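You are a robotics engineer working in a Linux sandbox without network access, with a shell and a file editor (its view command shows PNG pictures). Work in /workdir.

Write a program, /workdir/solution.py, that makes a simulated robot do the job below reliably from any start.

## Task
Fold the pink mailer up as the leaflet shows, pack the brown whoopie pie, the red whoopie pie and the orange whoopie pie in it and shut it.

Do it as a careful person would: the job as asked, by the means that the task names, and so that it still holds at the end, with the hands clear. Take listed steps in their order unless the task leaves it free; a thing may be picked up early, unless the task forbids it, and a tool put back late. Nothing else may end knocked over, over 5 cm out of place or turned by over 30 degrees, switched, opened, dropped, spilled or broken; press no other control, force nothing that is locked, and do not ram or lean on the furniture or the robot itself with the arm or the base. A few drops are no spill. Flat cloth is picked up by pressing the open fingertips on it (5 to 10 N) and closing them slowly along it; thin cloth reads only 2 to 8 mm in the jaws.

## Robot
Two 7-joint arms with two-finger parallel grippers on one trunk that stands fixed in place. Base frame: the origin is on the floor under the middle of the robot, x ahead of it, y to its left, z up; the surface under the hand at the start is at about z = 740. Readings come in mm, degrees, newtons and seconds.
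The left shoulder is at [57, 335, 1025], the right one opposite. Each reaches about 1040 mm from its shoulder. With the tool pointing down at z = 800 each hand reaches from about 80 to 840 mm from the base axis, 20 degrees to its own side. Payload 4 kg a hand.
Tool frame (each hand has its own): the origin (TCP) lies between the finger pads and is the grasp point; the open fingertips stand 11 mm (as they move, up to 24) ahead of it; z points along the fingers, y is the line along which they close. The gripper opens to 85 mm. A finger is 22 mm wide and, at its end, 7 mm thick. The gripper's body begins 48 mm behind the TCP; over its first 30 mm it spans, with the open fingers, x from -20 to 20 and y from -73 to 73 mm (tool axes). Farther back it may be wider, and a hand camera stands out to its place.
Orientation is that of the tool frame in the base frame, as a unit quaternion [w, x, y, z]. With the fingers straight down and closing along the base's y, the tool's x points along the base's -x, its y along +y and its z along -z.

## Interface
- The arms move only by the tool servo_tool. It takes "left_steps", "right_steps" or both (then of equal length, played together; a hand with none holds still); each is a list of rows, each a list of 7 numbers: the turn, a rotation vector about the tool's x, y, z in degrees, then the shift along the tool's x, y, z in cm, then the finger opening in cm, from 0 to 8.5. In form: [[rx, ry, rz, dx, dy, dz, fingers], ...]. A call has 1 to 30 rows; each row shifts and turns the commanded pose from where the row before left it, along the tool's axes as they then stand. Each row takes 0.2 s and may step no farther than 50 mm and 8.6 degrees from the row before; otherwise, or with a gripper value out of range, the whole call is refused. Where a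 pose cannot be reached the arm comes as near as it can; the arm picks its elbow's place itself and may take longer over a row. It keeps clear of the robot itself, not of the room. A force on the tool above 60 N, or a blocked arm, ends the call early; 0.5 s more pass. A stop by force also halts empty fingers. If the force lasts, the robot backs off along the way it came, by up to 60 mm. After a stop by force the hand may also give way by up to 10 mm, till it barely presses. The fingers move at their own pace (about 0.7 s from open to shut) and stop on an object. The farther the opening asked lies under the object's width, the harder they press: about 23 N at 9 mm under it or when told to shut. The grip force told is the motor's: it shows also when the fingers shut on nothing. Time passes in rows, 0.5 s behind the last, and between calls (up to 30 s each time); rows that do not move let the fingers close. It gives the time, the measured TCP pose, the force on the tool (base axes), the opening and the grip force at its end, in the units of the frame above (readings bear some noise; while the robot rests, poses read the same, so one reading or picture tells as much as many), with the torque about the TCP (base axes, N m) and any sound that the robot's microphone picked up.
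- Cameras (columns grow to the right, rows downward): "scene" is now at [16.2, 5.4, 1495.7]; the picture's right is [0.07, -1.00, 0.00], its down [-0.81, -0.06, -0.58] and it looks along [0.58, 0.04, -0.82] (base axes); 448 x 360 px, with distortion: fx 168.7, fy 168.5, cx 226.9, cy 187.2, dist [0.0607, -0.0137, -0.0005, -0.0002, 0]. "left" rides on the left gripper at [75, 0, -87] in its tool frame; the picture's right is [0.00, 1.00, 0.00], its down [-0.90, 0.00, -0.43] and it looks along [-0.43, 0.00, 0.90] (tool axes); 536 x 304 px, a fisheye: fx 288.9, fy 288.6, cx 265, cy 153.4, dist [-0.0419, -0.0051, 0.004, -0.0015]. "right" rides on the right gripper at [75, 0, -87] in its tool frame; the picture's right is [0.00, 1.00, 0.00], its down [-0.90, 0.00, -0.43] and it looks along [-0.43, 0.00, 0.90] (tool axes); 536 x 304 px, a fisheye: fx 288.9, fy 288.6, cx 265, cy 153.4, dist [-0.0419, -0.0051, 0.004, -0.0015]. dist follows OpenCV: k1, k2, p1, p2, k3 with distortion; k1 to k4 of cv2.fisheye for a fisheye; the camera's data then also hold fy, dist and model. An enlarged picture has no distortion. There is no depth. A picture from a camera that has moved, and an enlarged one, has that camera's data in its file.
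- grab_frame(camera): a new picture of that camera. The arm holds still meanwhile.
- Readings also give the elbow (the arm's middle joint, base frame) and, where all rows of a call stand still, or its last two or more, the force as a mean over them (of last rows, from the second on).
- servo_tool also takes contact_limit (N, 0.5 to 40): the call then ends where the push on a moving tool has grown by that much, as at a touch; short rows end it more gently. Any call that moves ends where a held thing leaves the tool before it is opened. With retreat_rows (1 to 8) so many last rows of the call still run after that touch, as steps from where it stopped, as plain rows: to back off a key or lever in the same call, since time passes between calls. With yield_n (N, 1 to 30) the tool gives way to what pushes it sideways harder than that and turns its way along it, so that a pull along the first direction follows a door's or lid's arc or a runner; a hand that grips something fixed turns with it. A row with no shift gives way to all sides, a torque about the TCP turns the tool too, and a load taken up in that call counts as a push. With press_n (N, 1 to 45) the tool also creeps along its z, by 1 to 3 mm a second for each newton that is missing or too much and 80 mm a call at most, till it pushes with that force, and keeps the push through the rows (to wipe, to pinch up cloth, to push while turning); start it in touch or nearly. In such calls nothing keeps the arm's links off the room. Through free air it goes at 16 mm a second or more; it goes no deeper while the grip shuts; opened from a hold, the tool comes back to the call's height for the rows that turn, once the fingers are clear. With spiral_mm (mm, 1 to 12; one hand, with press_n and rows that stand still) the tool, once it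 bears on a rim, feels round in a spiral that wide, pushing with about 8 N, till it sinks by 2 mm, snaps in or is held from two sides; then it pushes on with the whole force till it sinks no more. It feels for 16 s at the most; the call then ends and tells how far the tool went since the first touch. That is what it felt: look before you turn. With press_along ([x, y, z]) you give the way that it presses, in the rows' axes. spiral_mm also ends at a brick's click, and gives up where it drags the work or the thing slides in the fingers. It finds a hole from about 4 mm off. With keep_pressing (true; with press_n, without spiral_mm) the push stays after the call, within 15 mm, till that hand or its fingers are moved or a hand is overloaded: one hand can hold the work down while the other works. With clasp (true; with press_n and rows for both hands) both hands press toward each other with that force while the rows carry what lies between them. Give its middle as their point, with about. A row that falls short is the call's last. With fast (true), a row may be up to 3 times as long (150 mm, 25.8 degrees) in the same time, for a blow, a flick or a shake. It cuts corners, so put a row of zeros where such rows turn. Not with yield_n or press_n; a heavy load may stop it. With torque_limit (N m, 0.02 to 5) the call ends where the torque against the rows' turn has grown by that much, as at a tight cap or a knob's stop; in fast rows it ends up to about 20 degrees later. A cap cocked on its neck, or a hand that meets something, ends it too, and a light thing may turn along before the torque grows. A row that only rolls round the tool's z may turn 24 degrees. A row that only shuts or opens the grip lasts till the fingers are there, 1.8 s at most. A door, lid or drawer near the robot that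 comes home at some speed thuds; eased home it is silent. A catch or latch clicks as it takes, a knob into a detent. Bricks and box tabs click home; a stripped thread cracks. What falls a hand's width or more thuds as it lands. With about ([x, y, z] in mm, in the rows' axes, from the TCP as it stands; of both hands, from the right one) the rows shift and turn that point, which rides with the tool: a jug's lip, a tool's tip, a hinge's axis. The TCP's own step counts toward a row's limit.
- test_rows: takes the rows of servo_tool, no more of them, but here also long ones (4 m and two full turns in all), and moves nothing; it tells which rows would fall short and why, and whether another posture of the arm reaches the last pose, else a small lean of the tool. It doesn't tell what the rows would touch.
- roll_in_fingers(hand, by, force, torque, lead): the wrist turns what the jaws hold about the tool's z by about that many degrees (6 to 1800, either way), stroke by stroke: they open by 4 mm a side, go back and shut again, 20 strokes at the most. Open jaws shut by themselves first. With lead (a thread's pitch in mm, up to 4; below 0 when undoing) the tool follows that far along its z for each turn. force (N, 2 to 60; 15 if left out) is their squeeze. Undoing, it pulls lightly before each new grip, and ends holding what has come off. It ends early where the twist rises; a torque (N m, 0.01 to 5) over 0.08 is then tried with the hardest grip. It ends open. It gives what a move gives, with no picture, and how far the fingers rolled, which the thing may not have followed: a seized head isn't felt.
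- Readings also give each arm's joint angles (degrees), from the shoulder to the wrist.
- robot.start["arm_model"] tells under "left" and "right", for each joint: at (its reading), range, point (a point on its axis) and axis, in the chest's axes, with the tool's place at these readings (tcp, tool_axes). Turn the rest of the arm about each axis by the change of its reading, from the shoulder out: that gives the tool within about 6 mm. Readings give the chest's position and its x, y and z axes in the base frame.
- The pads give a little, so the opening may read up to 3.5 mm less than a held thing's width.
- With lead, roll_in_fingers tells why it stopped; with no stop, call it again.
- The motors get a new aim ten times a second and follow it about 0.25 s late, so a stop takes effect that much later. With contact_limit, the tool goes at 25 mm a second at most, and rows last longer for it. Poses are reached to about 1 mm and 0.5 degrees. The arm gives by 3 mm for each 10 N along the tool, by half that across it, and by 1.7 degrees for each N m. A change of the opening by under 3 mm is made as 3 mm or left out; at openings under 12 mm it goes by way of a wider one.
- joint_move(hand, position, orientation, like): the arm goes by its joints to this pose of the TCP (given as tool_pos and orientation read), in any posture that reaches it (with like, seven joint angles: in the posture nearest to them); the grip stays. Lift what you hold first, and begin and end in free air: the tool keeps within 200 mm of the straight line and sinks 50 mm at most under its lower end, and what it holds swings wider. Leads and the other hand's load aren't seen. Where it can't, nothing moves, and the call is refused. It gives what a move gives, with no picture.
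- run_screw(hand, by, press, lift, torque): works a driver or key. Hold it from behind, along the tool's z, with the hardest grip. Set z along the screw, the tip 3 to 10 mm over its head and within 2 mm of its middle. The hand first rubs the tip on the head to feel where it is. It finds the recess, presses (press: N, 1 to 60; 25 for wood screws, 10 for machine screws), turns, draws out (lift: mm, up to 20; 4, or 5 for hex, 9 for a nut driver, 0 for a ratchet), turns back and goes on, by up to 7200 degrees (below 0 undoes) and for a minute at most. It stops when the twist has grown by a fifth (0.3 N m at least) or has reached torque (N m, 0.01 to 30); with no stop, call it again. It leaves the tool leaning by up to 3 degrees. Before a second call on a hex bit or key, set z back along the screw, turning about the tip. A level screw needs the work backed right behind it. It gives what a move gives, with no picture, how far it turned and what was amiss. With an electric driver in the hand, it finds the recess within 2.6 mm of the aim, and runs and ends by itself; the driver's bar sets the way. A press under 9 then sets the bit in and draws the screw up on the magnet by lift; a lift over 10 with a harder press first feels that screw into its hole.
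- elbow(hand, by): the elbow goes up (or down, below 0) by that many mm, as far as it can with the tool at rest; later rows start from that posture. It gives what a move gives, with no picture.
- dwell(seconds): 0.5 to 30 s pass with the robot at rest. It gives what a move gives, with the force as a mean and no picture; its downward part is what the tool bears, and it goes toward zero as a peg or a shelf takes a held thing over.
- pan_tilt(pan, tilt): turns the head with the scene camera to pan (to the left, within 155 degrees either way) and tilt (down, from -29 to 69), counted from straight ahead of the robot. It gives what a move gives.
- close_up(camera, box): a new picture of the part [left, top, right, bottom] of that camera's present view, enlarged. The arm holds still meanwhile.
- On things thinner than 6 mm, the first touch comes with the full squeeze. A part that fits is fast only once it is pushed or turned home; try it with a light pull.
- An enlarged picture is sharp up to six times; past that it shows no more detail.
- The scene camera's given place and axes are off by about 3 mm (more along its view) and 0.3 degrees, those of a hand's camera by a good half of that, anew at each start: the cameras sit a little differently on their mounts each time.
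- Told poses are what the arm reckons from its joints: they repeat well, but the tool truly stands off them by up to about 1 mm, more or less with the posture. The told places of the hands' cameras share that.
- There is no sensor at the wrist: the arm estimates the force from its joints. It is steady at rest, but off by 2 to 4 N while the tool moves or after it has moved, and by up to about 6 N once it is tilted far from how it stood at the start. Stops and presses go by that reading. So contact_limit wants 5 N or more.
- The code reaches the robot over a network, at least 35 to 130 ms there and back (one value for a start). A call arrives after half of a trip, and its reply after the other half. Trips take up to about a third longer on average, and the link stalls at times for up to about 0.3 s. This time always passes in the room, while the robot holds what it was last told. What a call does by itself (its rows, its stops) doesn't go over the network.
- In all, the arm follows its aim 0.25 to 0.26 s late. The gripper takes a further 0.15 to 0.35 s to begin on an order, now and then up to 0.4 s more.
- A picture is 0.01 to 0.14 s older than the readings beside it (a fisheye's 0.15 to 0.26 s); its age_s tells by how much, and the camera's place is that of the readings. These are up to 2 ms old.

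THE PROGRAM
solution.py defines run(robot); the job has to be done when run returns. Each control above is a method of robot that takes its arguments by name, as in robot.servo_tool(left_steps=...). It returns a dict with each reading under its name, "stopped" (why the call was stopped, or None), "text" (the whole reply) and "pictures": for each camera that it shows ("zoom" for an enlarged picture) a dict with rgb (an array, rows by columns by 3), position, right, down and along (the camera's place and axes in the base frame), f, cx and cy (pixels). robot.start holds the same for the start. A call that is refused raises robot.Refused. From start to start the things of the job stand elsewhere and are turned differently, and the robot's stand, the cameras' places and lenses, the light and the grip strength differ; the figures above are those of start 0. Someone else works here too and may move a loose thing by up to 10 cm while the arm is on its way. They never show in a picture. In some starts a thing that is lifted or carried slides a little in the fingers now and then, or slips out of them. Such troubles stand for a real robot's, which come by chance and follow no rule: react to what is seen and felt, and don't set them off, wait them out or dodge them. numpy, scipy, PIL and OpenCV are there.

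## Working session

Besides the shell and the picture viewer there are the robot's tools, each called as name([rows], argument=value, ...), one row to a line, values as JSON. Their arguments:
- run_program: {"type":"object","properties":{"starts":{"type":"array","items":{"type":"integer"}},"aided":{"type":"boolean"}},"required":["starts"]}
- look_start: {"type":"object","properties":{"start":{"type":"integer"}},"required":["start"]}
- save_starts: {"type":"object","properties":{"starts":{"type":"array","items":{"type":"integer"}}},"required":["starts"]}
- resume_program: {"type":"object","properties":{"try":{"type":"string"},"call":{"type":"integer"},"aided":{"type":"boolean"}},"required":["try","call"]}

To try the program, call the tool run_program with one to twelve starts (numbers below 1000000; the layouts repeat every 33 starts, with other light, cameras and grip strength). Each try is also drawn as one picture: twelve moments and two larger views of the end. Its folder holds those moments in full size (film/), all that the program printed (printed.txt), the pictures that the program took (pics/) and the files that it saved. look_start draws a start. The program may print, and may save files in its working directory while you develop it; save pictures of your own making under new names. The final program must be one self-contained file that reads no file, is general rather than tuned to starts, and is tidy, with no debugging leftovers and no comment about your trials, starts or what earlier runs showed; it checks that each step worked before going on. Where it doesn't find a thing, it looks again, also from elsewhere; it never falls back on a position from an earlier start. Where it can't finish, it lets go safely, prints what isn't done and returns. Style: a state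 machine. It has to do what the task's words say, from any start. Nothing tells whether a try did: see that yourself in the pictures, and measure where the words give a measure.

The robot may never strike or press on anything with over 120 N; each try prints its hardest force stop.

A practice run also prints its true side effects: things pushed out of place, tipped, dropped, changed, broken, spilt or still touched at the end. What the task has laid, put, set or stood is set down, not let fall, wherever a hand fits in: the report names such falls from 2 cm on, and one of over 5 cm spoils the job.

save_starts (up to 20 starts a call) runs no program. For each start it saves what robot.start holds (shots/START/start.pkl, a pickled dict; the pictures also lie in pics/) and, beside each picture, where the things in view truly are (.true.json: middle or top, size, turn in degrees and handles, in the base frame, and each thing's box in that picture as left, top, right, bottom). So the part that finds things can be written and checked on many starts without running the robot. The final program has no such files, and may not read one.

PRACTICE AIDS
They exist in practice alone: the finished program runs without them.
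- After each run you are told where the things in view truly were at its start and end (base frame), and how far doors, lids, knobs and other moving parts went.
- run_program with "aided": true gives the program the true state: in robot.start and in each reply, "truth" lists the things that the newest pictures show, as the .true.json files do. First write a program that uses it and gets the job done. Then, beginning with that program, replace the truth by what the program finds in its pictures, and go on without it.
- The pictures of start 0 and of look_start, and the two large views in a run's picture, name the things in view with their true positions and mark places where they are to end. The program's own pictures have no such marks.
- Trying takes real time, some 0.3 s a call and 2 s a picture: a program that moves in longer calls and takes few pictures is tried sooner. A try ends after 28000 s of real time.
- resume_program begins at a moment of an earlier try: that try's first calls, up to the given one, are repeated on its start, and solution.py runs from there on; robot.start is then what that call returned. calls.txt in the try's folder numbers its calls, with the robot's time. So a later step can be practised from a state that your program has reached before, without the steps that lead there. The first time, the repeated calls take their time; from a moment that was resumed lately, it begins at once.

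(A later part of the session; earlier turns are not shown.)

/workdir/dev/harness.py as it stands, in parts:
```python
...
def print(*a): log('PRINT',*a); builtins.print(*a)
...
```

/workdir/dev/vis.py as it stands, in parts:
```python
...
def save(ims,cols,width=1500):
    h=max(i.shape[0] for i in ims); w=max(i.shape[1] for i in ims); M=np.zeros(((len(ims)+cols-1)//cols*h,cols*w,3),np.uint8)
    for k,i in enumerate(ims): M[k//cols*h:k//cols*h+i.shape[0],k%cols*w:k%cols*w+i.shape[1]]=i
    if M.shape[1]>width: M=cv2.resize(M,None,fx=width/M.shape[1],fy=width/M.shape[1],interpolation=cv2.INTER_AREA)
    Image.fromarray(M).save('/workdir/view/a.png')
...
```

```bash
cd /workdir; cat src/e_arms.py; tail -60 runs/095_start147/calls.txt | cut -c1-260
```

```text
# ---------------------------------------------------------------------------------------------------
# The arms
#
# A pose is [x, y, z of the fingertips' middle, lean toward x, lean toward y, heading, opening]. The
# lean is the way the hand's body stands off the vertical; the heading is where its camera sits.
# ---------------------------------------------------------------------------------------------------

LOWEST_HEADING = {LEFT: -215, RIGHT: -200}  # from here the wrist can turn once round
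WRIST_LENGTH = 309.5
SHORTEST_ARM, LONGEST_ARM = 262.0, 724.0  # from the shoulder to the wrist
SHOULDER_ROOM = 155.0  # how far a wrist keeps from the other arm's shoulder
MOST_ROWS = 30
ELBOW_OUT = [-89, 24, -94, 109, 24, 74, 77]


def tip_offset(opening):
    """How far the fingertips stand ahead of the TCP."""
    return np.sqrt(57.5 ** 2 - (opening / 2 - 5.7) ** 2) - 33.2


def swing(lean):
    return rotation((-lean[1], lean[0], 0))


def tool_frame(pose):
    axes = swing(pose[3:5]) @ turn_z(pose[5]) @ np.diag([1.0, -1.0, -1.0])
    return pose[:3] - axes[:, 2] * tip_offset(pose[6]), axes


def wrist(pose):
    position, axes = tool_frame(pose)
    return position - WRIST_LENGTH * axes[:, 2]


def usable_heading(hand, heading):
    return (heading - LOWEST_HEADING[hand]) % 360 + LOWEST_HEADING[hand]


def pose_of(hand, tip, back, camera_side, opening):
    """The pose whose body lies along back from the fingertips, with the tool's x toward camera_side."""
    lean = unit(back[:2]) * np.degrees(np.arctan2(np.hypot(*back[:2]), back[2]))
    side = swing(lean).T @ camera_side
    return vec(*tip, *lean, usable_heading(hand, np.degrees(np.arctan2(side[1], side[0]))), opening)


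def raised(pose, height, opening=None):
    return vec(*pose[:2], pose[2] + height, *pose[3:6], pose[6] if opening is None else opening)


def opened(pose, opening):
    """The pose with the fingers at another opening and the hand itself unmoved."""
    shift = tool_frame(pose)[1][:, 2] * (tip_offset(opening) - tip_offset(pose[6]))
    return vec(*pose[:3] + shift, *pose[3:6], opening)


class Arms:
    """Moves the hands along ways of poses and keeps the latest readings."""

    def __init__(self, robot):
        self.robot = robot
        self.reading = robot.start
        self.heard = ""
        chest, axes = vec(*robot.start["chest position"]), np.array(robot.start["chest axes"])
        self.shoulder = {hand: chest + robot.start["arm_model"][hand]["point"][1] @ axes for hand in HANDS}
        self.aim = {}
        for hand in HANDS:
            self.adopt(hand)

    def take(self, reply):
        self.reading = reply
        self.heard += " ".join(line for line in reply["text"].splitlines() if line.startswith("heard"))
        return reply

    def axes(self, hand):
        w, x, y, z = self.reading[hand + "_orientation"]
        return Rotation.from_quat([x, y, z, w]).as_matrix()

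    def opening(self, hand):
        return self.reading[hand + "_width"]

    def tip(self, hand):
        return self.reading[hand + "_tool_pos"] + self.axes(hand)[:, 2] * tip_offset(self.opening(hand))

    def force(self, hand):
        return vec(*self.reading[hand + "_contact_force"])

    def grips(self, hand):
        return self.reading[hand + "_grip_force"] > 0.35

    def adopt(self, hand):
        """Take the measured pose as the one from which the next rows count."""
        last = self.aim.get(hand)
        opening = min(self.opening(hand), 85) if last is None else last[6]
        axes = self.axes(hand)
        tip = self.reading[hand + "_tool_pos"] + axes[:, 2] * tip_offset(opening)
        pose = pose_of(hand, tip, -axes[:, 2], axes[:, 0], opening)
        if last is not None:
            pose[5] = last[5] + wrap(pose[5] - last[5])
        self.aim[hand] = pose

    def stretch(self, hand, pose):
        return np.linalg.norm(wrist(pose) - self.shoulder[hand])

    def within_reach(self, hand, pose):
        """The pose, swung about the fingertips as far as the arm's length and the other shoulder ask for."""
        for _ in range(35):
            stretch, axes = self.stretch(hand, pose), tool_frame(pose)[1]
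            if np.linalg.norm((wrist(pose) - self.shoulder[OTHER[hand]])[:2]) < SHOULDER_ROOM:
                pivot = SIDE[hand] * unit(np.cross(EY, -axes[:, 2]))
            elif not SHORTEST_ARM <= stretch <= LONGEST_ARM:
                pivot = unit(np.cross(self.shoulder[hand] - pose[:3], axes[:, 2])) * np.sign(stretch - LONGEST_ARM)
            else:
                break
            axes = rotation(pivot) @ axes
            swung = pose_of(hand, pose[:3], -axes[:, 2], axes[:, 0], pose[6])
            swung[5] = pose[5] + wrap(swung[5] - pose[5])
            pose = swung
        return pose

    def subdivide(self, ways, step, turn):
        """The poses of all rows; the hands reach the points of their ways together."""
        poses = {hand: [self.aim[hand]] for hand in ways}
        for k in range(max(len(way) for way in ways.values())):
            legs = {hand: (poses[hand][-1], way[min(k, len(way) - 1)]) for hand, way in ways.items()}
            needs = [1]
            for start, end in legs.values():
                change = end - start
                needs += [np.linalg.norm(change[:3]) / step, (np.hypot(*change[3:5]) + abs(change[5])) / turn,
                          np.linalg.norm(tool_frame(end)[0] - tool_frame(start)[0]) / max(step, 45)]
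            count = int(np.ceil(max(needs) - 1e-6))
            for hand, (start, end) in legs.items():
                poses[hand] += list(np.linspace(start, end, count + 1)[1:])
        return {hand: way[1:] for hand, way in poses.items()}

    def rows(self, hand, poses):
        rows = []
        position, axes = tool_frame(self.aim[hand])
        for pose in poses:
            next_position, next_axes = tool_frame(pose)
            turn = Rotation.from_matrix(axes.T @ next_axes).as_rotvec(degrees=True)
            rows.append([float(v) for v in (*turn, *(axes.T @ (next_position - position) / 10), pose[6] / 10)])
            position, axes = next_position, next_axes
        return rows

    def move(self, ways, step=45, turn=8, carrying=False, **options):
        """Follow the ways, at most step mm and turn degrees a row. Tells whether the move ended early."""
        poses = self.subdivide({hand: [self.within_reach(hand, pose) for pose in way] for hand, way in ways.items()},
                               step, turn)
        while any(poses.values()):
            steps = {hand + "_steps": self.rows(hand, way[:MOST_ROWS]) for hand, way in poses.items()}
            reply = self.take(self.robot.servo_tool(**steps, **options))
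            for hand, way in poses.items():
                self.aim[hand] = way[:MOST_ROWS][-1]
            short = "out of reach" in reply["text"]
            if short or reply["stopped"] or "press_n" in options:
                for hand in poses:
                    self.adopt(hand)
            if short:
                raise Trouble("a pose is out of reach")
            done = MOST_ROWS
            if reply["stopped"]:
                if "left the tool" not in reply["text"]:
                    if "contact_limit" in options:
                        return True
                    raise Trouble("a hand met something: " + reply["stopped"])
                if carrying and not any(map(self.grips, poses)):
                    return True
                done = int(reply["text"].partition("stopped in row ")[2].split()[0].strip(":"))
            poses = {hand: way[done:] for hand, way in poses.items()}
            if reply["stopped"] and any(poses.values()):
                poses = self.subdivide(poses, step, turn)
        return False

    def travel(self, ways, **options):
        """A move that ends in free air, where the measured pose is the commanded one."""
        ended_early = self.move(ways, **options)
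        for hand in ways:
            self.adopt(hand)
        return ended_early

    def touch(self, hand, pose):
        """Go slowly toward the pose till the hand meets something. Returns the fingertips' place, or None."""
        return self.tip(hand) if self.move({hand: [pose]}, step=4, contact_limit=6) else None

    def press_down(self, hand, force):
        """Bear down, and keep doing so till the hand is moved again."""
        down = [float(v) for v in self.axes(hand).T @ -EZ]
        self.move({hand: [self.aim[hand]] * 6}, press_n=force, keep_pressing=True, press_along=down)

    def wait(self, seconds):
        self.take(self.robot.dwell(seconds=seconds))

    def change_posture(self, hand, pose):
        """Go to the pose by the joints, ending with the elbow up and outward."""
        position, axes = tool_frame(pose)
        x, y, z, w = Rotation.from_matrix(axes).as_quat()
        self.take(self.robot.joint_move(hand=hand, position=[float(v) for v in position],
                                        orientation=[float(v) for v in (w, x, y, z)], like=ELBOW_OUT))
        self.aim[hand][5] = pose[5]
        self.adopt(hand)
404 665.6 s servo_tool
405 667.5 s joint_move
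406 668.2 s joint_move
407 668.3 s close_up
408 668.3 s grab_frame
409 668.4 s grab_frame
410 675.3 s servo_tool
411 675.4 s grab_frame
412 677.1 s servo_tool
413 680.7 s servo_tool
414 680.7 s close_up
415 680.8 s close_up
416 681.0 s close_up
417 686.4 s servo_tool
418 689.3 s servo_tool
419 692.1 s servo_tool
420 692.8 s servo_tool
421 696.8 s servo_tool
422 697.5 s servo_tool
423 698.9 s servo_tool
424 700.8 s joint_move
425 701.5 s joint_move
426 701.6 s close_up
427 701.6 s grab_frame
428 701.7 s grab_frame
429 707.9 s servo_tool
430 707.9 s grab_frame
431 709.0 s servo_tool
432 713.0 s servo_tool
433 713.1 s close_up
434 713.2 s close_up
435 713.3 s close_up
436 718.1 s servo_tool
437 720.9 s servo_tool
438 723.8 s servo_tool
439 724.5 s servo_tool
440 728.5 s servo_tool
441 729.2 s servo_tool
442 730.7 s servo_tool
443 733.3 s joint_move
444 734.1 s joint_move
445 734.1 s close_up
446 734.1 s grab_frame
447 734.2 s grab_frame
448 740.4 s servo_tool
449 740.4 s grab_frame
450 741.5 s servo_tool
451 745.5 s servo_tool
452 745.6 s close_up
453 745.7 s close_up
454 745.8 s close_up
455 750.7 s servo_tool
456 753.6 s servo_tool
457 756.5 s servo_tool
458 757.3 s servo_tool
459 761.2 s servo_tool
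460 762.0 s servo_tool
461 763.4 s servo_tool
462 765.2 s joint_move
463 766.0 s joint_move
```

View /workdir/runs/095_start147/film.png

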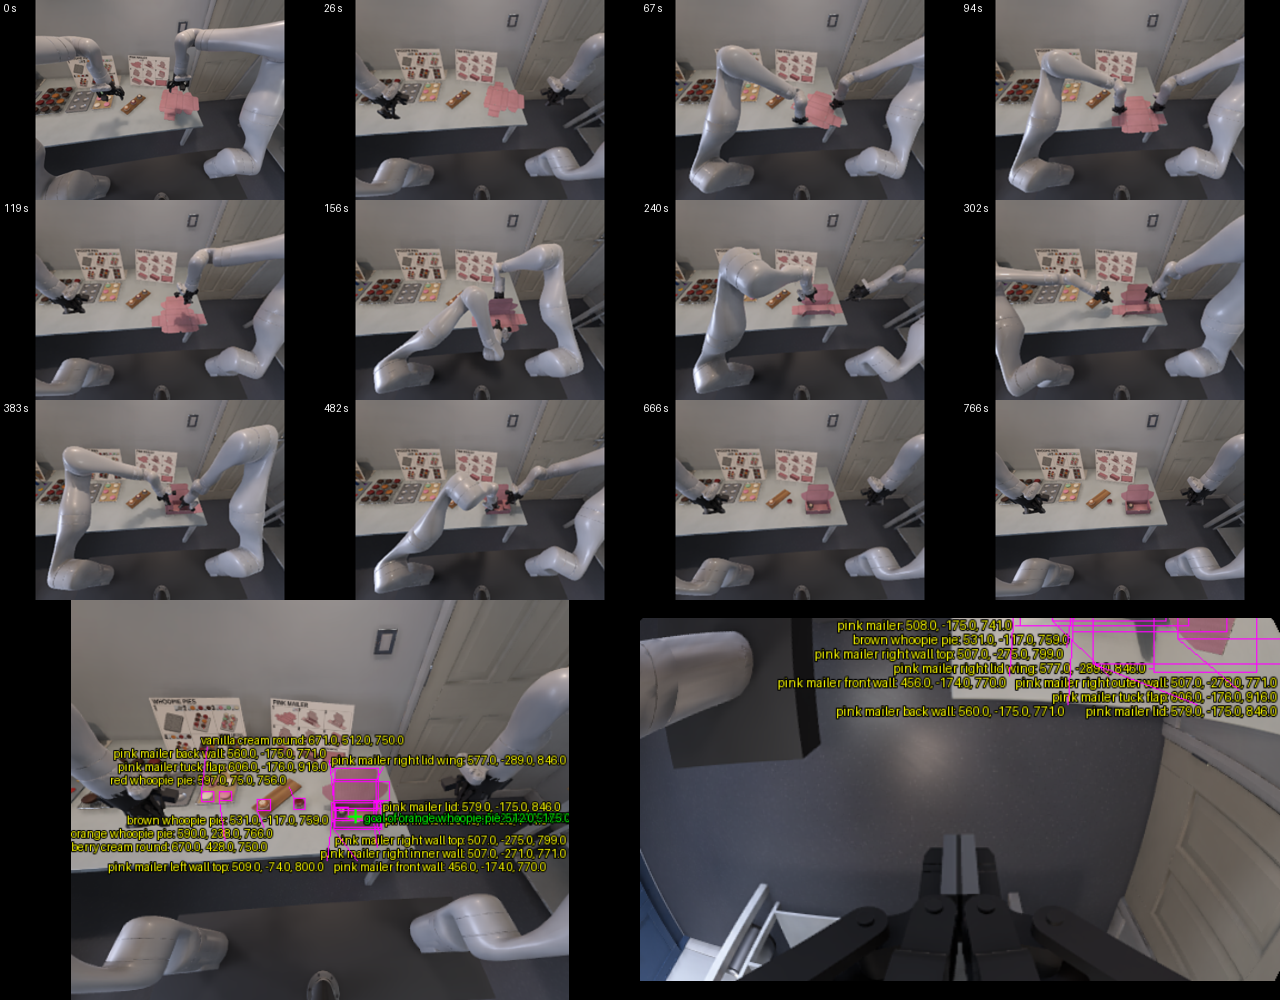

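```bash
cd /workdir; ls runs/095_start147/pics | tail -50; cat src/d_z_pies.py; sed -n 320,380p runs/095_start147/calls.txt | tr '\n' ';'
```

```text
436_left.json
436_left.png
439_zoom.json
439_zoom.png
440_zoom.json
440_zoom.png
441_zoom.json
441_zoom.png
452_zoom.json
452_zoom.png
453_left.json
453_left.png
454_right.json
454_right.png
456_left.json
456_left.png
459_zoom.json
459_zoom.png
460_zoom.json
460_zoom.png
461_zoom.json
461_zoom.png
472_zoom.json
472_zoom.png
473_left.json
473_left.png
474_right.json
474_right.png
476_left.json
476_left.png
479_zoom.json
479_zoom.png
480_zoom.json
480_zoom.png
481_zoom.json
481_zoom.png
491_zoom.json
491_zoom.png
492_left.json
492_left.png
493_right.json
493_right.png
496_left.json
496_left.png
499_zoom.json
499_zoom.png
500_zoom.json
500_zoom.png
501_zoom.json
501_zoom.png


# ---------------------------------------------------------------------------------------------------
# The pies: each has a round, pale sticker with a dark ring on its top
# ---------------------------------------------------------------------------------------------------

PIE_RADIUS = 26.5
BOARD_HEIGHT = 10.0
STICKER_HEIGHT = 35.5
STICKER_RADIUS = 14.5
RING_RADIUS = 11.5
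PIE_TINTS = {"brown": (-20, -1.4, -1.0), "red": (-1, -0.53, -1.05), "orange": (-45, -0.55, -0.52)}
TINT_SPREAD = (27, 1.1, 1.4)


def find_stickers(view, centre, span, cell=1.0):
    """The pale discs on the level of centre and within span mm of it, with how well they stand out, best first."""
    steps = np.arange(-span - 24, span + 24, cell)
    spots = np.stack(np.meshgrid(steps, steps, 0), -1)[:, :, 0] + centre
    pixels = view.project(spots)
    colour = np.log(view.sample(view.rgb, pixels) + 0.04)
    paleness = 1.5 * colour[..., 2] - 0.5 * colour[..., 0]
    offsets = np.arange(-int(22 / cell), int(22 / cell) + 1) * cell
    plane = offsets + 1j * offsets[:, None]
    disc, dome = abs(plane) < STICKER_RADIUS, (abs(plane) > STICKER_RADIUS + 1) & (abs(plane) < 21)
    sector = np.floor(np.angle(plane) / np.pi * 3) % 6

    def mean(mask):
        return cv2.filter2D(paleness, -1, (mask / mask.sum()).astype(np.float32))

    rim = disc & (abs(plane) > 7)
    contrast = np.min([mean(rim & (sector == k)) - mean(dome & (sector == k)) for k in range(6)], 0)
    score = np.where(view.shows(pixels) & (mean(disc) > -1), contrast + mean(disc) - mean(dome), 0)
    peaks = (score == cv2.dilate(score, np.ones(disc.shape))) & (contrast > 0.18) & (score > 0.55)
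    peaks &= np.abs(spots - centre).max(-1) <= span
    return sorted(zip(spots[peaks], score[peaks]), key=lambda found: -found[1])


def pie_tint(view, sticker):
    """Hue, log saturation and log brightness of the dome round a sticker, on the side toward the camera."""
    near = unit((view.eye - sticker) * (1, 1, 0))
    dome = [sticker + radius * turn_z(angle) @ near - drop * EZ
            for angle in range(-100, 101, 10) for radius, drop in ((20, 2.5), (23, 4.5))]
    red, green, blue = np.log(view.sample(view.rgb, view.project(np.array(dome))) + 0.02).T
    chroma = np.median(red - green) + 1j * np.median(blue - green)
    return vec(np.angle(chroma, deg=True), np.log(abs(chroma) + 1e-3), np.median(green))


def name_pies(view, stickers, colours):
    """Give each of these colours to the sticker that suits it best, and no sticker two of them."""
    merits = np.zeros((len(stickers), len(colours)))
    for row, (spot, strength) in zip(merits, stickers):
        misfits = (pie_tint(view, spot) - [PIE_TINTS[colour] for colour in colours]) / TINT_SPREAD
        row[:] = np.maximum(0, min(strength, 1.5) - 0.4 - (misfits ** 2).sum(1))
    return {colours[j]: stickers[i][0] for i, j in zip(*linear_sum_assignment(merits, maximize=True)) if merits[i, j]}


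def measure_sticker(view, guess, span):
    """The middle of the sticker near the guess in a close view, or None. Its ring's size tells how far it is."""
    spokes = np.exp(2j * np.pi * np.arange(40) / 40)
    radii = np.arange(8.25, 15.3, 0.25)
    brightness = np.log(view.green)
    for reach, pitch in ((span, 1.0), (1, 0.2)):
        steps = np.arange(-reach, reach + pitch / 2, pitch)
        shifts = (steps + 1j * steps[:, None]).ravel()
        circles = shifts[:, None, None] + radii[:, None] * spokes
        points = guess + circles.real[..., None] * EX + circles.imag[..., None] * EY
        profile = view.sample(brightness, view.project(points))
        darkness = (np.minimum(profile[:, :-10], profile[:, 10:]) - profile[:, 5:-5]).mean(-1)
        i, j = np.unravel_index(darkness[:, 1:-1].argmax(), darkness[:, 1:-1].shape)
        guess = guess + (shifts[i].real, shifts[i].imag, 0)
    before, peak, after = darkness[i, j:j + 3]
    if peak < 0.1:
        return None
    radius = radii[j + 6] + 0.25 * np.clip(0.5 * (before - after) / min(before - 2 * peak + after, -1e-6), -1, 1)
    return view.eye + (guess - view.eye) * RING_RADIUS / radius


def is_left_behind(view, sticker, lift):
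    """Whether a sticker is seen to have risen much less than the hand. A squeezed pie's ring does not tell
    how far it is, so this goes by the line of sight."""
    seen = measure_sticker(view, sticker + lift / 2 * EZ, lift)
    if seen is None:
        return False
    now, before = seen - view.eye, sticker - view.eye
    return now[2] * np.hypot(*before[:2]) / np.hypot(*now[:2]) - before[2] < lift - 5
320 549.4 s joint_move;321 549.4 s close_up;322 549.5 s grab_frame;323 549.5 s grab_frame;324 550.4 s servo_tool;325 551.1 s servo_tool;326 551.2 s close_up;327 551.3 s close_up;328 554.5 s servo_tool;329 554.5 s grab_frame;330 556.3 s servo_tool;331 556.3 s grab_frame;332 557.8 s servo_tool;333 557.8 s grab_frame;334 558.6 s servo_tool;335 560.1 s servo_tool;336 561.0 s servo_tool;337 561.1 s grab_frame;338 566.2 s servo_tool;339 567.9 s servo_tool;340 569.3 s servo_tool;341 570.6 s servo_tool;342 572.5 s servo_tool;343 572.5 s grab_frame;344 573.9 s servo_tool;345 576.9 s servo_tool;346 578.2 s servo_tool;347 578.2 s close_up;348 578.3 s grab_frame;349 578.3 s grab_frame;350 581.4 s servo_tool;351 581.4 s grab_frame;352 583.2 s servo_tool;353 583.2 s grab_frame;354 584.8 s servo_tool;355 584.9 s grab_frame;356 585.6 s servo_tool;357 587.0 s servo_tool;358 587.9 s servo_tool;359 588.0 s grab_frame;360 590.0 s servo_tool;361 592.9 s servo_tool;362 595.9 s servo_tool;363 596.6 s servo_tool;364 599.8 s servo_tool;365 600.5 s servo_tool;366 601.9 s servo_tool;367 602.8 s joint_move;368 603.5 s joint_move;369 603.5 s close_up;370 603.6 s grab_frame;371 603.6 s grab_frame;372 609.9 s servo_tool;373 609.9 s grab_frame;374 611.0 s servo_tool;375 614.4 s servo_tool;376 614.5 s close_up;377 614.6 s close_up;378 614.7 s close_up;379 619.4 s servo_tool;380 622.3 s servo_tool;
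```

```bash
cd /workdir; ls runs/095_start147/pics | grep png | sed -n '/^3[5-9]/p;/^4[0-2]/p' | tr '\n' ' '; python3 - <<'E'
from PIL import Image
import glob
d='runs/095_start147/pics/'
fs=[d+'499_zoom.png',d+'500_zoom.png',d+'501_zoom.png']
ims=[Image.open(f) for f in fs]
print([i.size for i in ims])
W=sum(i.size[0] for i in ims);H=max(i.size[1] for i in ims)
o=Image.new('RGB',(W,H));x=0
for i in ims:o.paste(i,(x,0));x+=i.size[0]
if W>1800:o=o.resize((1800,int(H*1800/W)))
o.save('view/a.png')
E
```

```text
356_zoom.png 357_left.png 358_right.png 362_zoom.png 363_left.png 364_right.png 367_zoom.png 368_zoom.png 370_left.png 372_left.png 374_left.png 378_left.png 385_left.png 389_zoom.png 390_left.png 391_right.png 393_left.png 395_left.png 397_left.png 401_left.png 412_zoom.png 413_left.png 414_right.png 416_left.png 419_zoom.png 420_zoom.png 421_zoom.png [(448, 358), (448, 358), (448, 358)]
```

View /workdir/view/a.png

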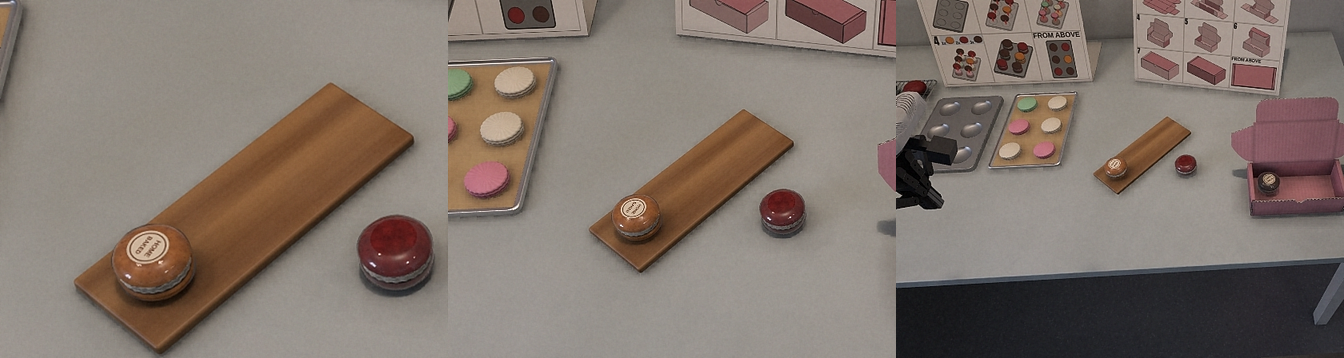

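```bash
cd /workdir; cat dev/harness.py; cat dev/build.sh; cp solution.py dev/solution_095.py; dev/build.sh dev/none.py
```

```text
# ---- dev harness ----
import builtins, traceback, pickle, json
np.set_printoptions(precision=1,suppress=True,linewidth=200)
_log=open('log.txt','w'); _j=open('joints.txt','w'); _c=open('calls.pkl','wb')
def log(*a):
    _log.write(' '.join(str(x) for x in a)+'\n'); _log.flush()
def print(*a): log('PRINT',*a); builtins.print(*a)
TN={'front wall':'front','back wall':'back','lid':'lid','tuck flap':'flap'}
for _h in HANDS: TN.update({_h+' outer wall':_h+' outer',_h+' wall top':_h+' top',_h+' inner wall':_h+' inner',_h+' front ear':_h+' front ear',_h+' back ear':_h+' back ear',_h+' lid wing':_h+' wing'})
def short(n): return ''.join(w[0] for w in n.split()).capitalize() if ' ' in n else n
class Spy:
    def __init__(s,robot):
        s.r=robot; s.start=robot.start; s.Refused=robot.Refused; s.n=0; s.T={}; s.seen=[]; s.t=0; s.take(robot.start)
    def take(s,r):
        s.t=r.get('t',s.t)
        if r.get('pictures'):
            s.seen=[]
            for t in r.get('truth') or []:
                k=t['name'].replace('pink mailer','').strip() or 'box'; k=TN.get(k,k); s.T[k]=t; s.seen.append(k)
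        return r
    def __getattr__(s,name):
        def call(**k):
            r=s.take(getattr(s.r,name)(**k)); s.n+=1
            if 'left_joint angles' in r: _j.write('%d %s %s\n'%(s.n,name,' '.join('%.0f'%v for h in HANDS for v in r[h+'_joint angles']))); _j.flush()
            if 'left_joint angles' in r: pickle.dump((s.n,name,k,{h:(r[h+'_joint angles'],r[h+'_tool_pos'],r[h+'_orientation'],r[h+'_contact_force'],r[h+'_width']) for h in HANDS},r['stopped'],r['text'][:300]),_c); _c.flush()
            extra=[l for l in r.get('text','').split('\n') if l.startswith(('heard','stopped')) or 'reach' in l]
            if extra and not ('contact_limit' in k and r['stopped']): log('   call',s.n,name,extra)
            return r
        return call
    def truth(s):
        if 'box' not in s.T: return None
        t=s.T['box']; ys=[]
        for k in ('front','back','left outer','right outer'):
            if k in s.seen:
                a=s.T[k]['axis']; ys.append((np.degrees(np.arctan2(a[1],a[0]))-t['yaw']+45)%90-45)
        return Mailer(*t['centre'][:2],t['yaw']+(np.clip(np.mean(ys),-.5,.5) if ys else 0),740,{k:s.T[k]['now'] if k in s.T else 0 for k in PATTERN.names[1:]})
def save_state(r,J,name):
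    o=J.eyes.overview
    d=dict(name=name,n=r.n,mailer=J.mailer and vars(J.mailer),cams={k:(c.grey,c.error) for k,c in J.eyes.cameras.items()},over=o and {k:v for k,v in o.picture.items() if k!='rgb'},
        table=J.table and {**vars(J.table),'distances':J.table.distances.astype(np.float16)},aim=J.arms.aim,shoulder=J.arms.shoulder,extra={k:v for k,v in vars(J).items() if k not in('arms','eyes','mailer','table') and not callable(v)})
    pickle.dump(d,open('state_%03d_%s.pkl'%(r.n,name.replace(' ','_').replace("'",'')),'wb'))
def load_state(r,blob):
    import base64,zlib
    d=pickle.loads(zlib.decompress(base64.b64decode(blob))); r.n=d['n']
    if 'left_tool_pos' not in r.start: r.start=r.dwell(seconds=0.5)
    r.start={**r.start,'arm_model':{h:{'point':np.zeros((2,3))} for h in HANDS},'pictures':{h:{'rgb':np.zeros((20,20,3),np.uint8)} for h in HANDS}}
    J=Job(r); J.arms.shoulder=d['shoulder']; J.arms.aim=d['aim']; J.mailer=Mailer(**d['mailer']); vars(J).update(d['extra'])
    for k,(g,e) in d['cams'].items(): J.eyes.cameras[k].grey=g; J.eyes.cameras[k].error=e
    J.eyes.overview=View({**d['over'],'rgb':np.zeros((360,448,3),np.uint8)},Camera('scene'))
    J.table=Table.__new__(Table); vars(J.table).update(d['table']); J.table.distances=J.table.distances.astype(np.float32)
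    return J,d['name']
def traced(r,J):
    views=[]; seen=set()
    for nm in ('from_hand','from_head'):
        def mk(f):
            def g(*a): v=f(*a); views.append(v); seen.update(r.seen); return v
            return g
        setattr(J.eyes,nm,mk(getattr(J.eyes,nm)))
    def mk(name):
        f=getattr(J,name)
        def g(*a,**k):
            before=J.mailer and J.mailer.changed({}); views.clear(); seen.clear(); out=None
            try: out=f(*a,**k)
            finally:
                if name in ('look','calibrate'):
                    t=r.truth(); m=J.mailer
                    if t: fs=' '.join('%s %.0f/%s'%(short(k),v,'%.0f'%t.folds[k] if k in seen else '?') for k,v in m.folds.items() if k in a or (k in seen and abs(v-t.folds[k])>4))
                    else: fs=' '.join('%s %.0f'%(short(k),v) for k,v in m.folds.items() if k in a)
                    log('  ',r.n,'t%.0f'%r.t,name,'%.0f %.0f %.1f'%(m.x,m.y,m.yaw),'mv %.0f'%(out or 0),'err %.1f %.1f %.1f'%(m.x-t.x,m.y-t.y,wrap(m.yaw-t.yaw)) if t else '',fs)
                    pickle.dump(dict(views=[(v.camera.name,v.picture,v.camera.grey,v.camera.error) for v in views],before=vars(before),after=vars(m),truth=t and vars(t),seen=set(seen),args=a),open('look_%03d.pkl'%r.n,'wb'))
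                elif name in('home_in_on_pie','spot_pie') and out is not None and a[0]+' whoopie pie' in r.T: log('  ',r.n,name,a[0],out,'err',out-r.T[a[0]+' whoopie pie']['centre']-vec(0,0,19.5))
                elif name=='packed_pies': log('  ',r.n,name,out,'truth',[J.mailer.local(t['centre'])[:2] for k,t in r.T.items() if k.endswith('whoopie pie') and abs(J.mailer.local(t['centre'])[0])<120])
                else: log('  ',r.n,'t%.0f'%r.t,name,[x if isinstance(x,str) else round(float(x)) for x in a if isinstance(x,(str,int,float))],'' if out is None else np.round(out*1,1),'w %.1f grip %.1f'%(J.arms.opening(LEFT),J.arms.reading['left_grip_force']) if name=='lift_pie' else '')
            return out
        setattr(J,name,g)
    for n in TRACE:
        if hasattr(J,n): mk(n)
TRACE=['lift_pie','look','calibrate','slide_blank','home_in_on_pie','packed_pies','push_left','withdraw']
BLOB=None; LAST=None
_run,_enter,_Job=run,enter,Job
class Finished(BaseException): pass
def run(robot):
    global Job,enter
    r=Spy(robot)
    J,first=load_state(r,BLOB) if BLOB else (Job(r),None)
    traced(r,J); Job=lambda robot:J; pending=[first]
    def enter(job,state,disturbed):
        name=[k for k,v in STATES.items() if v is state][0]
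        if pending[0] and name!=pending[0]: return
        pending[0]=None
        log(r.n,'t%.0f'%r.t,'==',name); save_state(r,J,name); HOOK(name,J,r)
        _enter(job,state,disturbed)
        if LAST and LAST in name: raise Finished()
    try: _run(r)
    except Finished: pass
    except Exception: log(traceback.format_exc()[-900:]); builtins.print('CRASH')
def HOOK(name,J,r): pass
#!/bin/bash
# build.sh        -> final solution.py ; build.sh exp.py -> final code + harness + experiment
cd /workdir
if [ -z "$1" ]; then cat src/[a-z]_*.py > solution.py; else cat src/[a-z]_*.py dev/harness.py "$@" > solution.py; fi
python3 -m py_compile solution.py && wc -l solution.py
1969 solution.py
```

run_program(starts=[147,142])

```text
start 147: the program ran to its end; ended at 814 s after 488 calls; force stops 0; side effects: none; picture: runs/096_start147/film.png
truly, at the start (base frame, mm): pink mailer middle [647.0, -191.0, 742.0], turned 163.0 degrees; brown whoopie pie middle [713.0, 123.0, 766.0], turned 123.0 degrees; pink mailer inside top [646.0, -195.0, 743.0], turned 163.0 degrees; red whoopie pie middle [651.0, 181.0, 766.0], turned 137.0 degrees; orange whoopie pie middle [590.0, 238.0, 766.0], turned 151.0 degrees; pink mailer right outer wall middle [520.0, -153.0, 742.0], turned to -0.1 degrees (shut 90.0, open 0.0); pink mailer right wall top middle [489.0, -144.0, 742.0], turned to -0.0 degrees (shut 90.0, open 0.0); pink mailer right back ear middle [508.0, -232.0, 742.0], turned to -0.0 degrees (shut 90.0, open 0.0); pink mailer right inner wall middle [459.0, -135.0, 742.0], turned to 0.0 degrees (shut 90.0, open 0.0); pink mailer right front ear middle [553.0, -80.0, 742.0], turned to -0.0 degrees (shut 90.0, open 0.0); pink mailer right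 lid wing middle [493.0, -312.0, 742.0], turned to -0.0 degrees (shut 90.0, open 0.0); pink mailer back wall middle [624.0, -268.0, 742.0], turned to -0.1 degrees (shut 90.0, open 0.0); serving board middle [651.0, 181.0, 745.0], turned 137.0 degrees; pink mailer front wall middle [670.0, -114.0, 742.0], turned to -0.0 degrees (shut 90.0, open 0.0); pink mailer lid middle [602.0, -344.0, 742.0], turned to -0.0 degrees (shut 90.0, open 0.0); pink mailer tuck flap middle [581.0, -416.0, 741.0], turned to 0.0 degrees (shut 90.0, open 0.0)
truly, at the end (base frame, mm): pink mailer middle [504.0, -177.0, 741.0], turned -93.0 degrees; pink mailer inside top [508.0, -177.0, 743.0], turned -93.0 degrees; pink mailer right wall top middle [498.0, -277.0, 799.0], turned to 94.5 degrees (shut 90.0, open 0.0); pink mailer right outer wall middle [498.0, -280.0, 771.0], turned to 89.5 degrees (shut 90.0, open 0.0); pink mailer right lid wing middle [500.0, -267.0, 777.0], turned to 93.7 degrees (shut 90.0, open 0.0); pink mailer right inner wall middle [499.0, -273.0, 771.0], turned to 84.8 degrees (shut 90.0, open 0.0); pink mailer lid middle [504.0, -177.0, 798.0], turned to 91.1 degrees (shut 90.0, open 0.0); pink mailer front wall middle [452.0, -174.0, 770.0], turned to 89.5 degrees (shut 90.0, open 0.0); pink mailer tuck flap middle [455.0, -174.0, 770.0], turned to 88.4 degrees (shut 90.0, open 0.0); pink mailer back wall middle [555.0, -179.0, 771.0], turned to 90.9 degrees (shut 90.0, open 0.0); berry cream round middle [670.0, 428.0, 750.0], turned 90.0 degrees; vanilla cream round middle [671.0, 512.0, 750.0], turned 90.0 degrees; pink mailer left wall top middle [509.0, -77.0, 800.0], turned to 89.1 degrees (shut 90.0, open 0.0); pink mailer left lid wing middle [510.0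, -86.0, 777.0], turned to 92.2 degrees (shut 90.0, open 0.0); pink mailer left front ear middle [480.0, -75.0, 769.0], turned to 89.4 degrees (shut 90.0, open 0.0)
truly, parts that move: pink mailer right outer wall turns from 90 (shut) to 0 (open) degrees: -0.1 at the start, -0.1 to 90.4 on the way, 89.5 at the end; pink mailer right wall top turns from 90 (shut) to 0 (open) degrees: -0 at the start, -0 to 99.3 on the way, 94.5 at the end; pink mailer right back ear turns from 90 (shut) to 0 (open) degrees: -0 at the start, -72 to 146.3 on the way, 89.5 at the end; pink mailer right inner wall turns from 90 (shut) to 0 (open) degrees: 0 at the start, 0 to 109.2 on the way, 84.8 at the end; pink mailer right front ear turns from 90 (shut) to 0 (open) degrees: -0 at the start, -68 to 149.5 on the way, 89.4 at the end; pink mailer right lid wing turns from 90 (shut) to 0 (open) degrees: -0 at the start, -0 to 157.6 on the way, 93.7 at the end; pink mailer back wall turns from 90 (shut) to 0 (open) degrees: -0.1 at the start, -0.3 to 159 on the way, 90.9 at the end; pink mailer front wall turns from 90 (shut) to 0 (open) degrees: -0 at the start, -2.4 to 157.8 on the way, 89.5 at the end
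The mailer is folded up, packed and shut.

start 142: the program ran to its end; ended at 871 s after 485 calls; force stops 0; side effects: none; picture: runs/096_start142/film.png
truly, at the start (base frame, mm): pink mailer middle [545.0, -296.0, 742.0], turned 141.0 degrees; brown whoopie pie middle [482.0, 45.0, 766.0], turned 5.0 degrees; pink mailer inside top [543.0, -299.0, 743.0], turned 141.0 degrees; red whoopie pie middle [561.0, 73.0, 766.0], turned 19.0 degrees; orange whoopie pie middle [641.0, 100.0, 766.0], turned 33.0 degrees; serving board middle [561.0, 73.0, 745.0], turned 19.0 degrees; pink mailer right front ear middle [499.0, -158.0, 742.0], turned to -0.0 degrees (shut 90.0, open 0.0); pink mailer right back ear middle [400.0, -282.0, 742.0], turned to -0.0 degrees (shut 90.0, open 0.0); pink mailer right outer wall middle [442.0, -214.0, 742.0], turned to -0.0 degrees (shut 90.0, open 0.0); pink mailer back wall middle [495.0, -359.0, 742.0], turned to -0.0 degrees (shut 90.0, open 0.0); pink mailer right inner wall middle [392.0, -174.0, 742.0], turned to -0.0 degrees (shut 90.0, open 0.0); pink mailer right wall top middle [416.0, -194.0, 742.0], turned to -0.0 degrees (shut 90.0, open 0.0); pink mailer right lid wing middle [357.0, -351.0, 742.0], turned to -0.0 degrees (shut 90.0, open 0.0); pink mailer lid middle [446.0, -421.0, 742.0], turned to -0.0 degrees (shut 90.0, open 0.0); pink mailer front wall middle [595.0, -233.0, 742.0], turned to -0.0 degrees (shut 90.0, open 0.0); pink mailer left back ear middle [592.0, -434.0, 742.0], turned to 0.0 degrees (shut 90.0, open 0.0)
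truly, at the end (base frame, mm): pink mailer middle [505.0, -236.0, 741.0], turned -95.0 degrees; pink mailer inside top [509.0, -236.0, 743.0], turned -95.0 degrees; pink mailer right wall top middle [497.0, -335.0, 800.0], turned to 88.0 degrees (shut 90.0, open 0.0); pink mailer right lid wing middle [499.0, -326.0, 777.0], turned to 93.7 degrees (shut 90.0, open 0.0); pink mailer right outer wall middle [496.0, -339.0, 771.0], turned to 89.5 degrees (shut 90.0, open 0.0); pink mailer right inner wall middle [497.0, -332.0, 772.0], turned to 91.3 degrees (shut 90.0, open 0.0); pink mailer lid middle [506.0, -236.0, 798.0], turned to 91.3 degrees (shut 90.0, open 0.0); pink mailer front wall middle [454.0, -231.0, 770.0], turned to 89.7 degrees (shut 90.0, open 0.0); pink mailer tuck flap middle [457.0, -231.0, 770.0], turned to 88.3 degrees (shut 90.0, open 0.0); pink mailer back wall middle [556.0, -240.0, 771.0], turned to 90.8 degrees (shut 90.0, open 0.0); pink mailer left wall top middle [514.0, -136.0, 800.0], turned to 87.2 degrees (shut 90.0, open 0.0); pink mailer left lid wing middle [515.0, -145.0, 777.0], turned to 92.8 degrees (shut 90.0, open 0.0); pink mailer left front ear middle [485.0, -133.0, 769.0], turned to 89.4 degrees (shut 90.0, open 0.0); pink mailer left inner wall middle [514.0, -140.0, 772.0], turned to 92.1 degrees (shut 90.0, open 0.0); pink mailer left outer wall middle [515.0, -132.0, 771.0], turned to 89.5 degrees (shut 90.0, open 0.0); vanilla cream round middle [671.0, 412.0, 750.0], turned 90.0 degrees
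truly, parts that move: pink mailer right front ear turns from 90 (shut) to 0 (open) degrees: -0 at the start, -68.3 to 149.7 on the way, 89.4 at the end; pink mailer right back ear turns from 90 (shut) to 0 (open) degrees: -0 at the start, -71.8 to 146.4 on the way, 89.4 at the end; pink mailer right outer wall turns from 90 (shut) to 0 (open) degrees: -0 at the start, -0 to 90.4 on the way, 89.5 at the end; pink mailer back wall turns from 90 (shut) to 0 (open) degrees: -0 at the start, -0.4 to 159 on the way, 90.8 at the end; pink mailer right inner wall turns from 90 (shut) to 0 (open) degrees: -0 at the start, -0 to 109.9 on the way, 91.3 at the end; pink mailer right wall top turns from 90 (shut) to 0 (open) degrees: -0 at the start, -0 to 99.3 on the way, 88 at the end; pink mailer right lid wing turns from 90 (shut) to 0 (open) degrees: -0 at the start, -0 to 157.7 on the way, 93.7 at the end; pink mailer lid turns from 90 (shut) to 0 (open) degrees: -0 at the start, -47.2 to 91.3 on the way, 91.3 at the end
The mailer is folded up, packed and shut.
```

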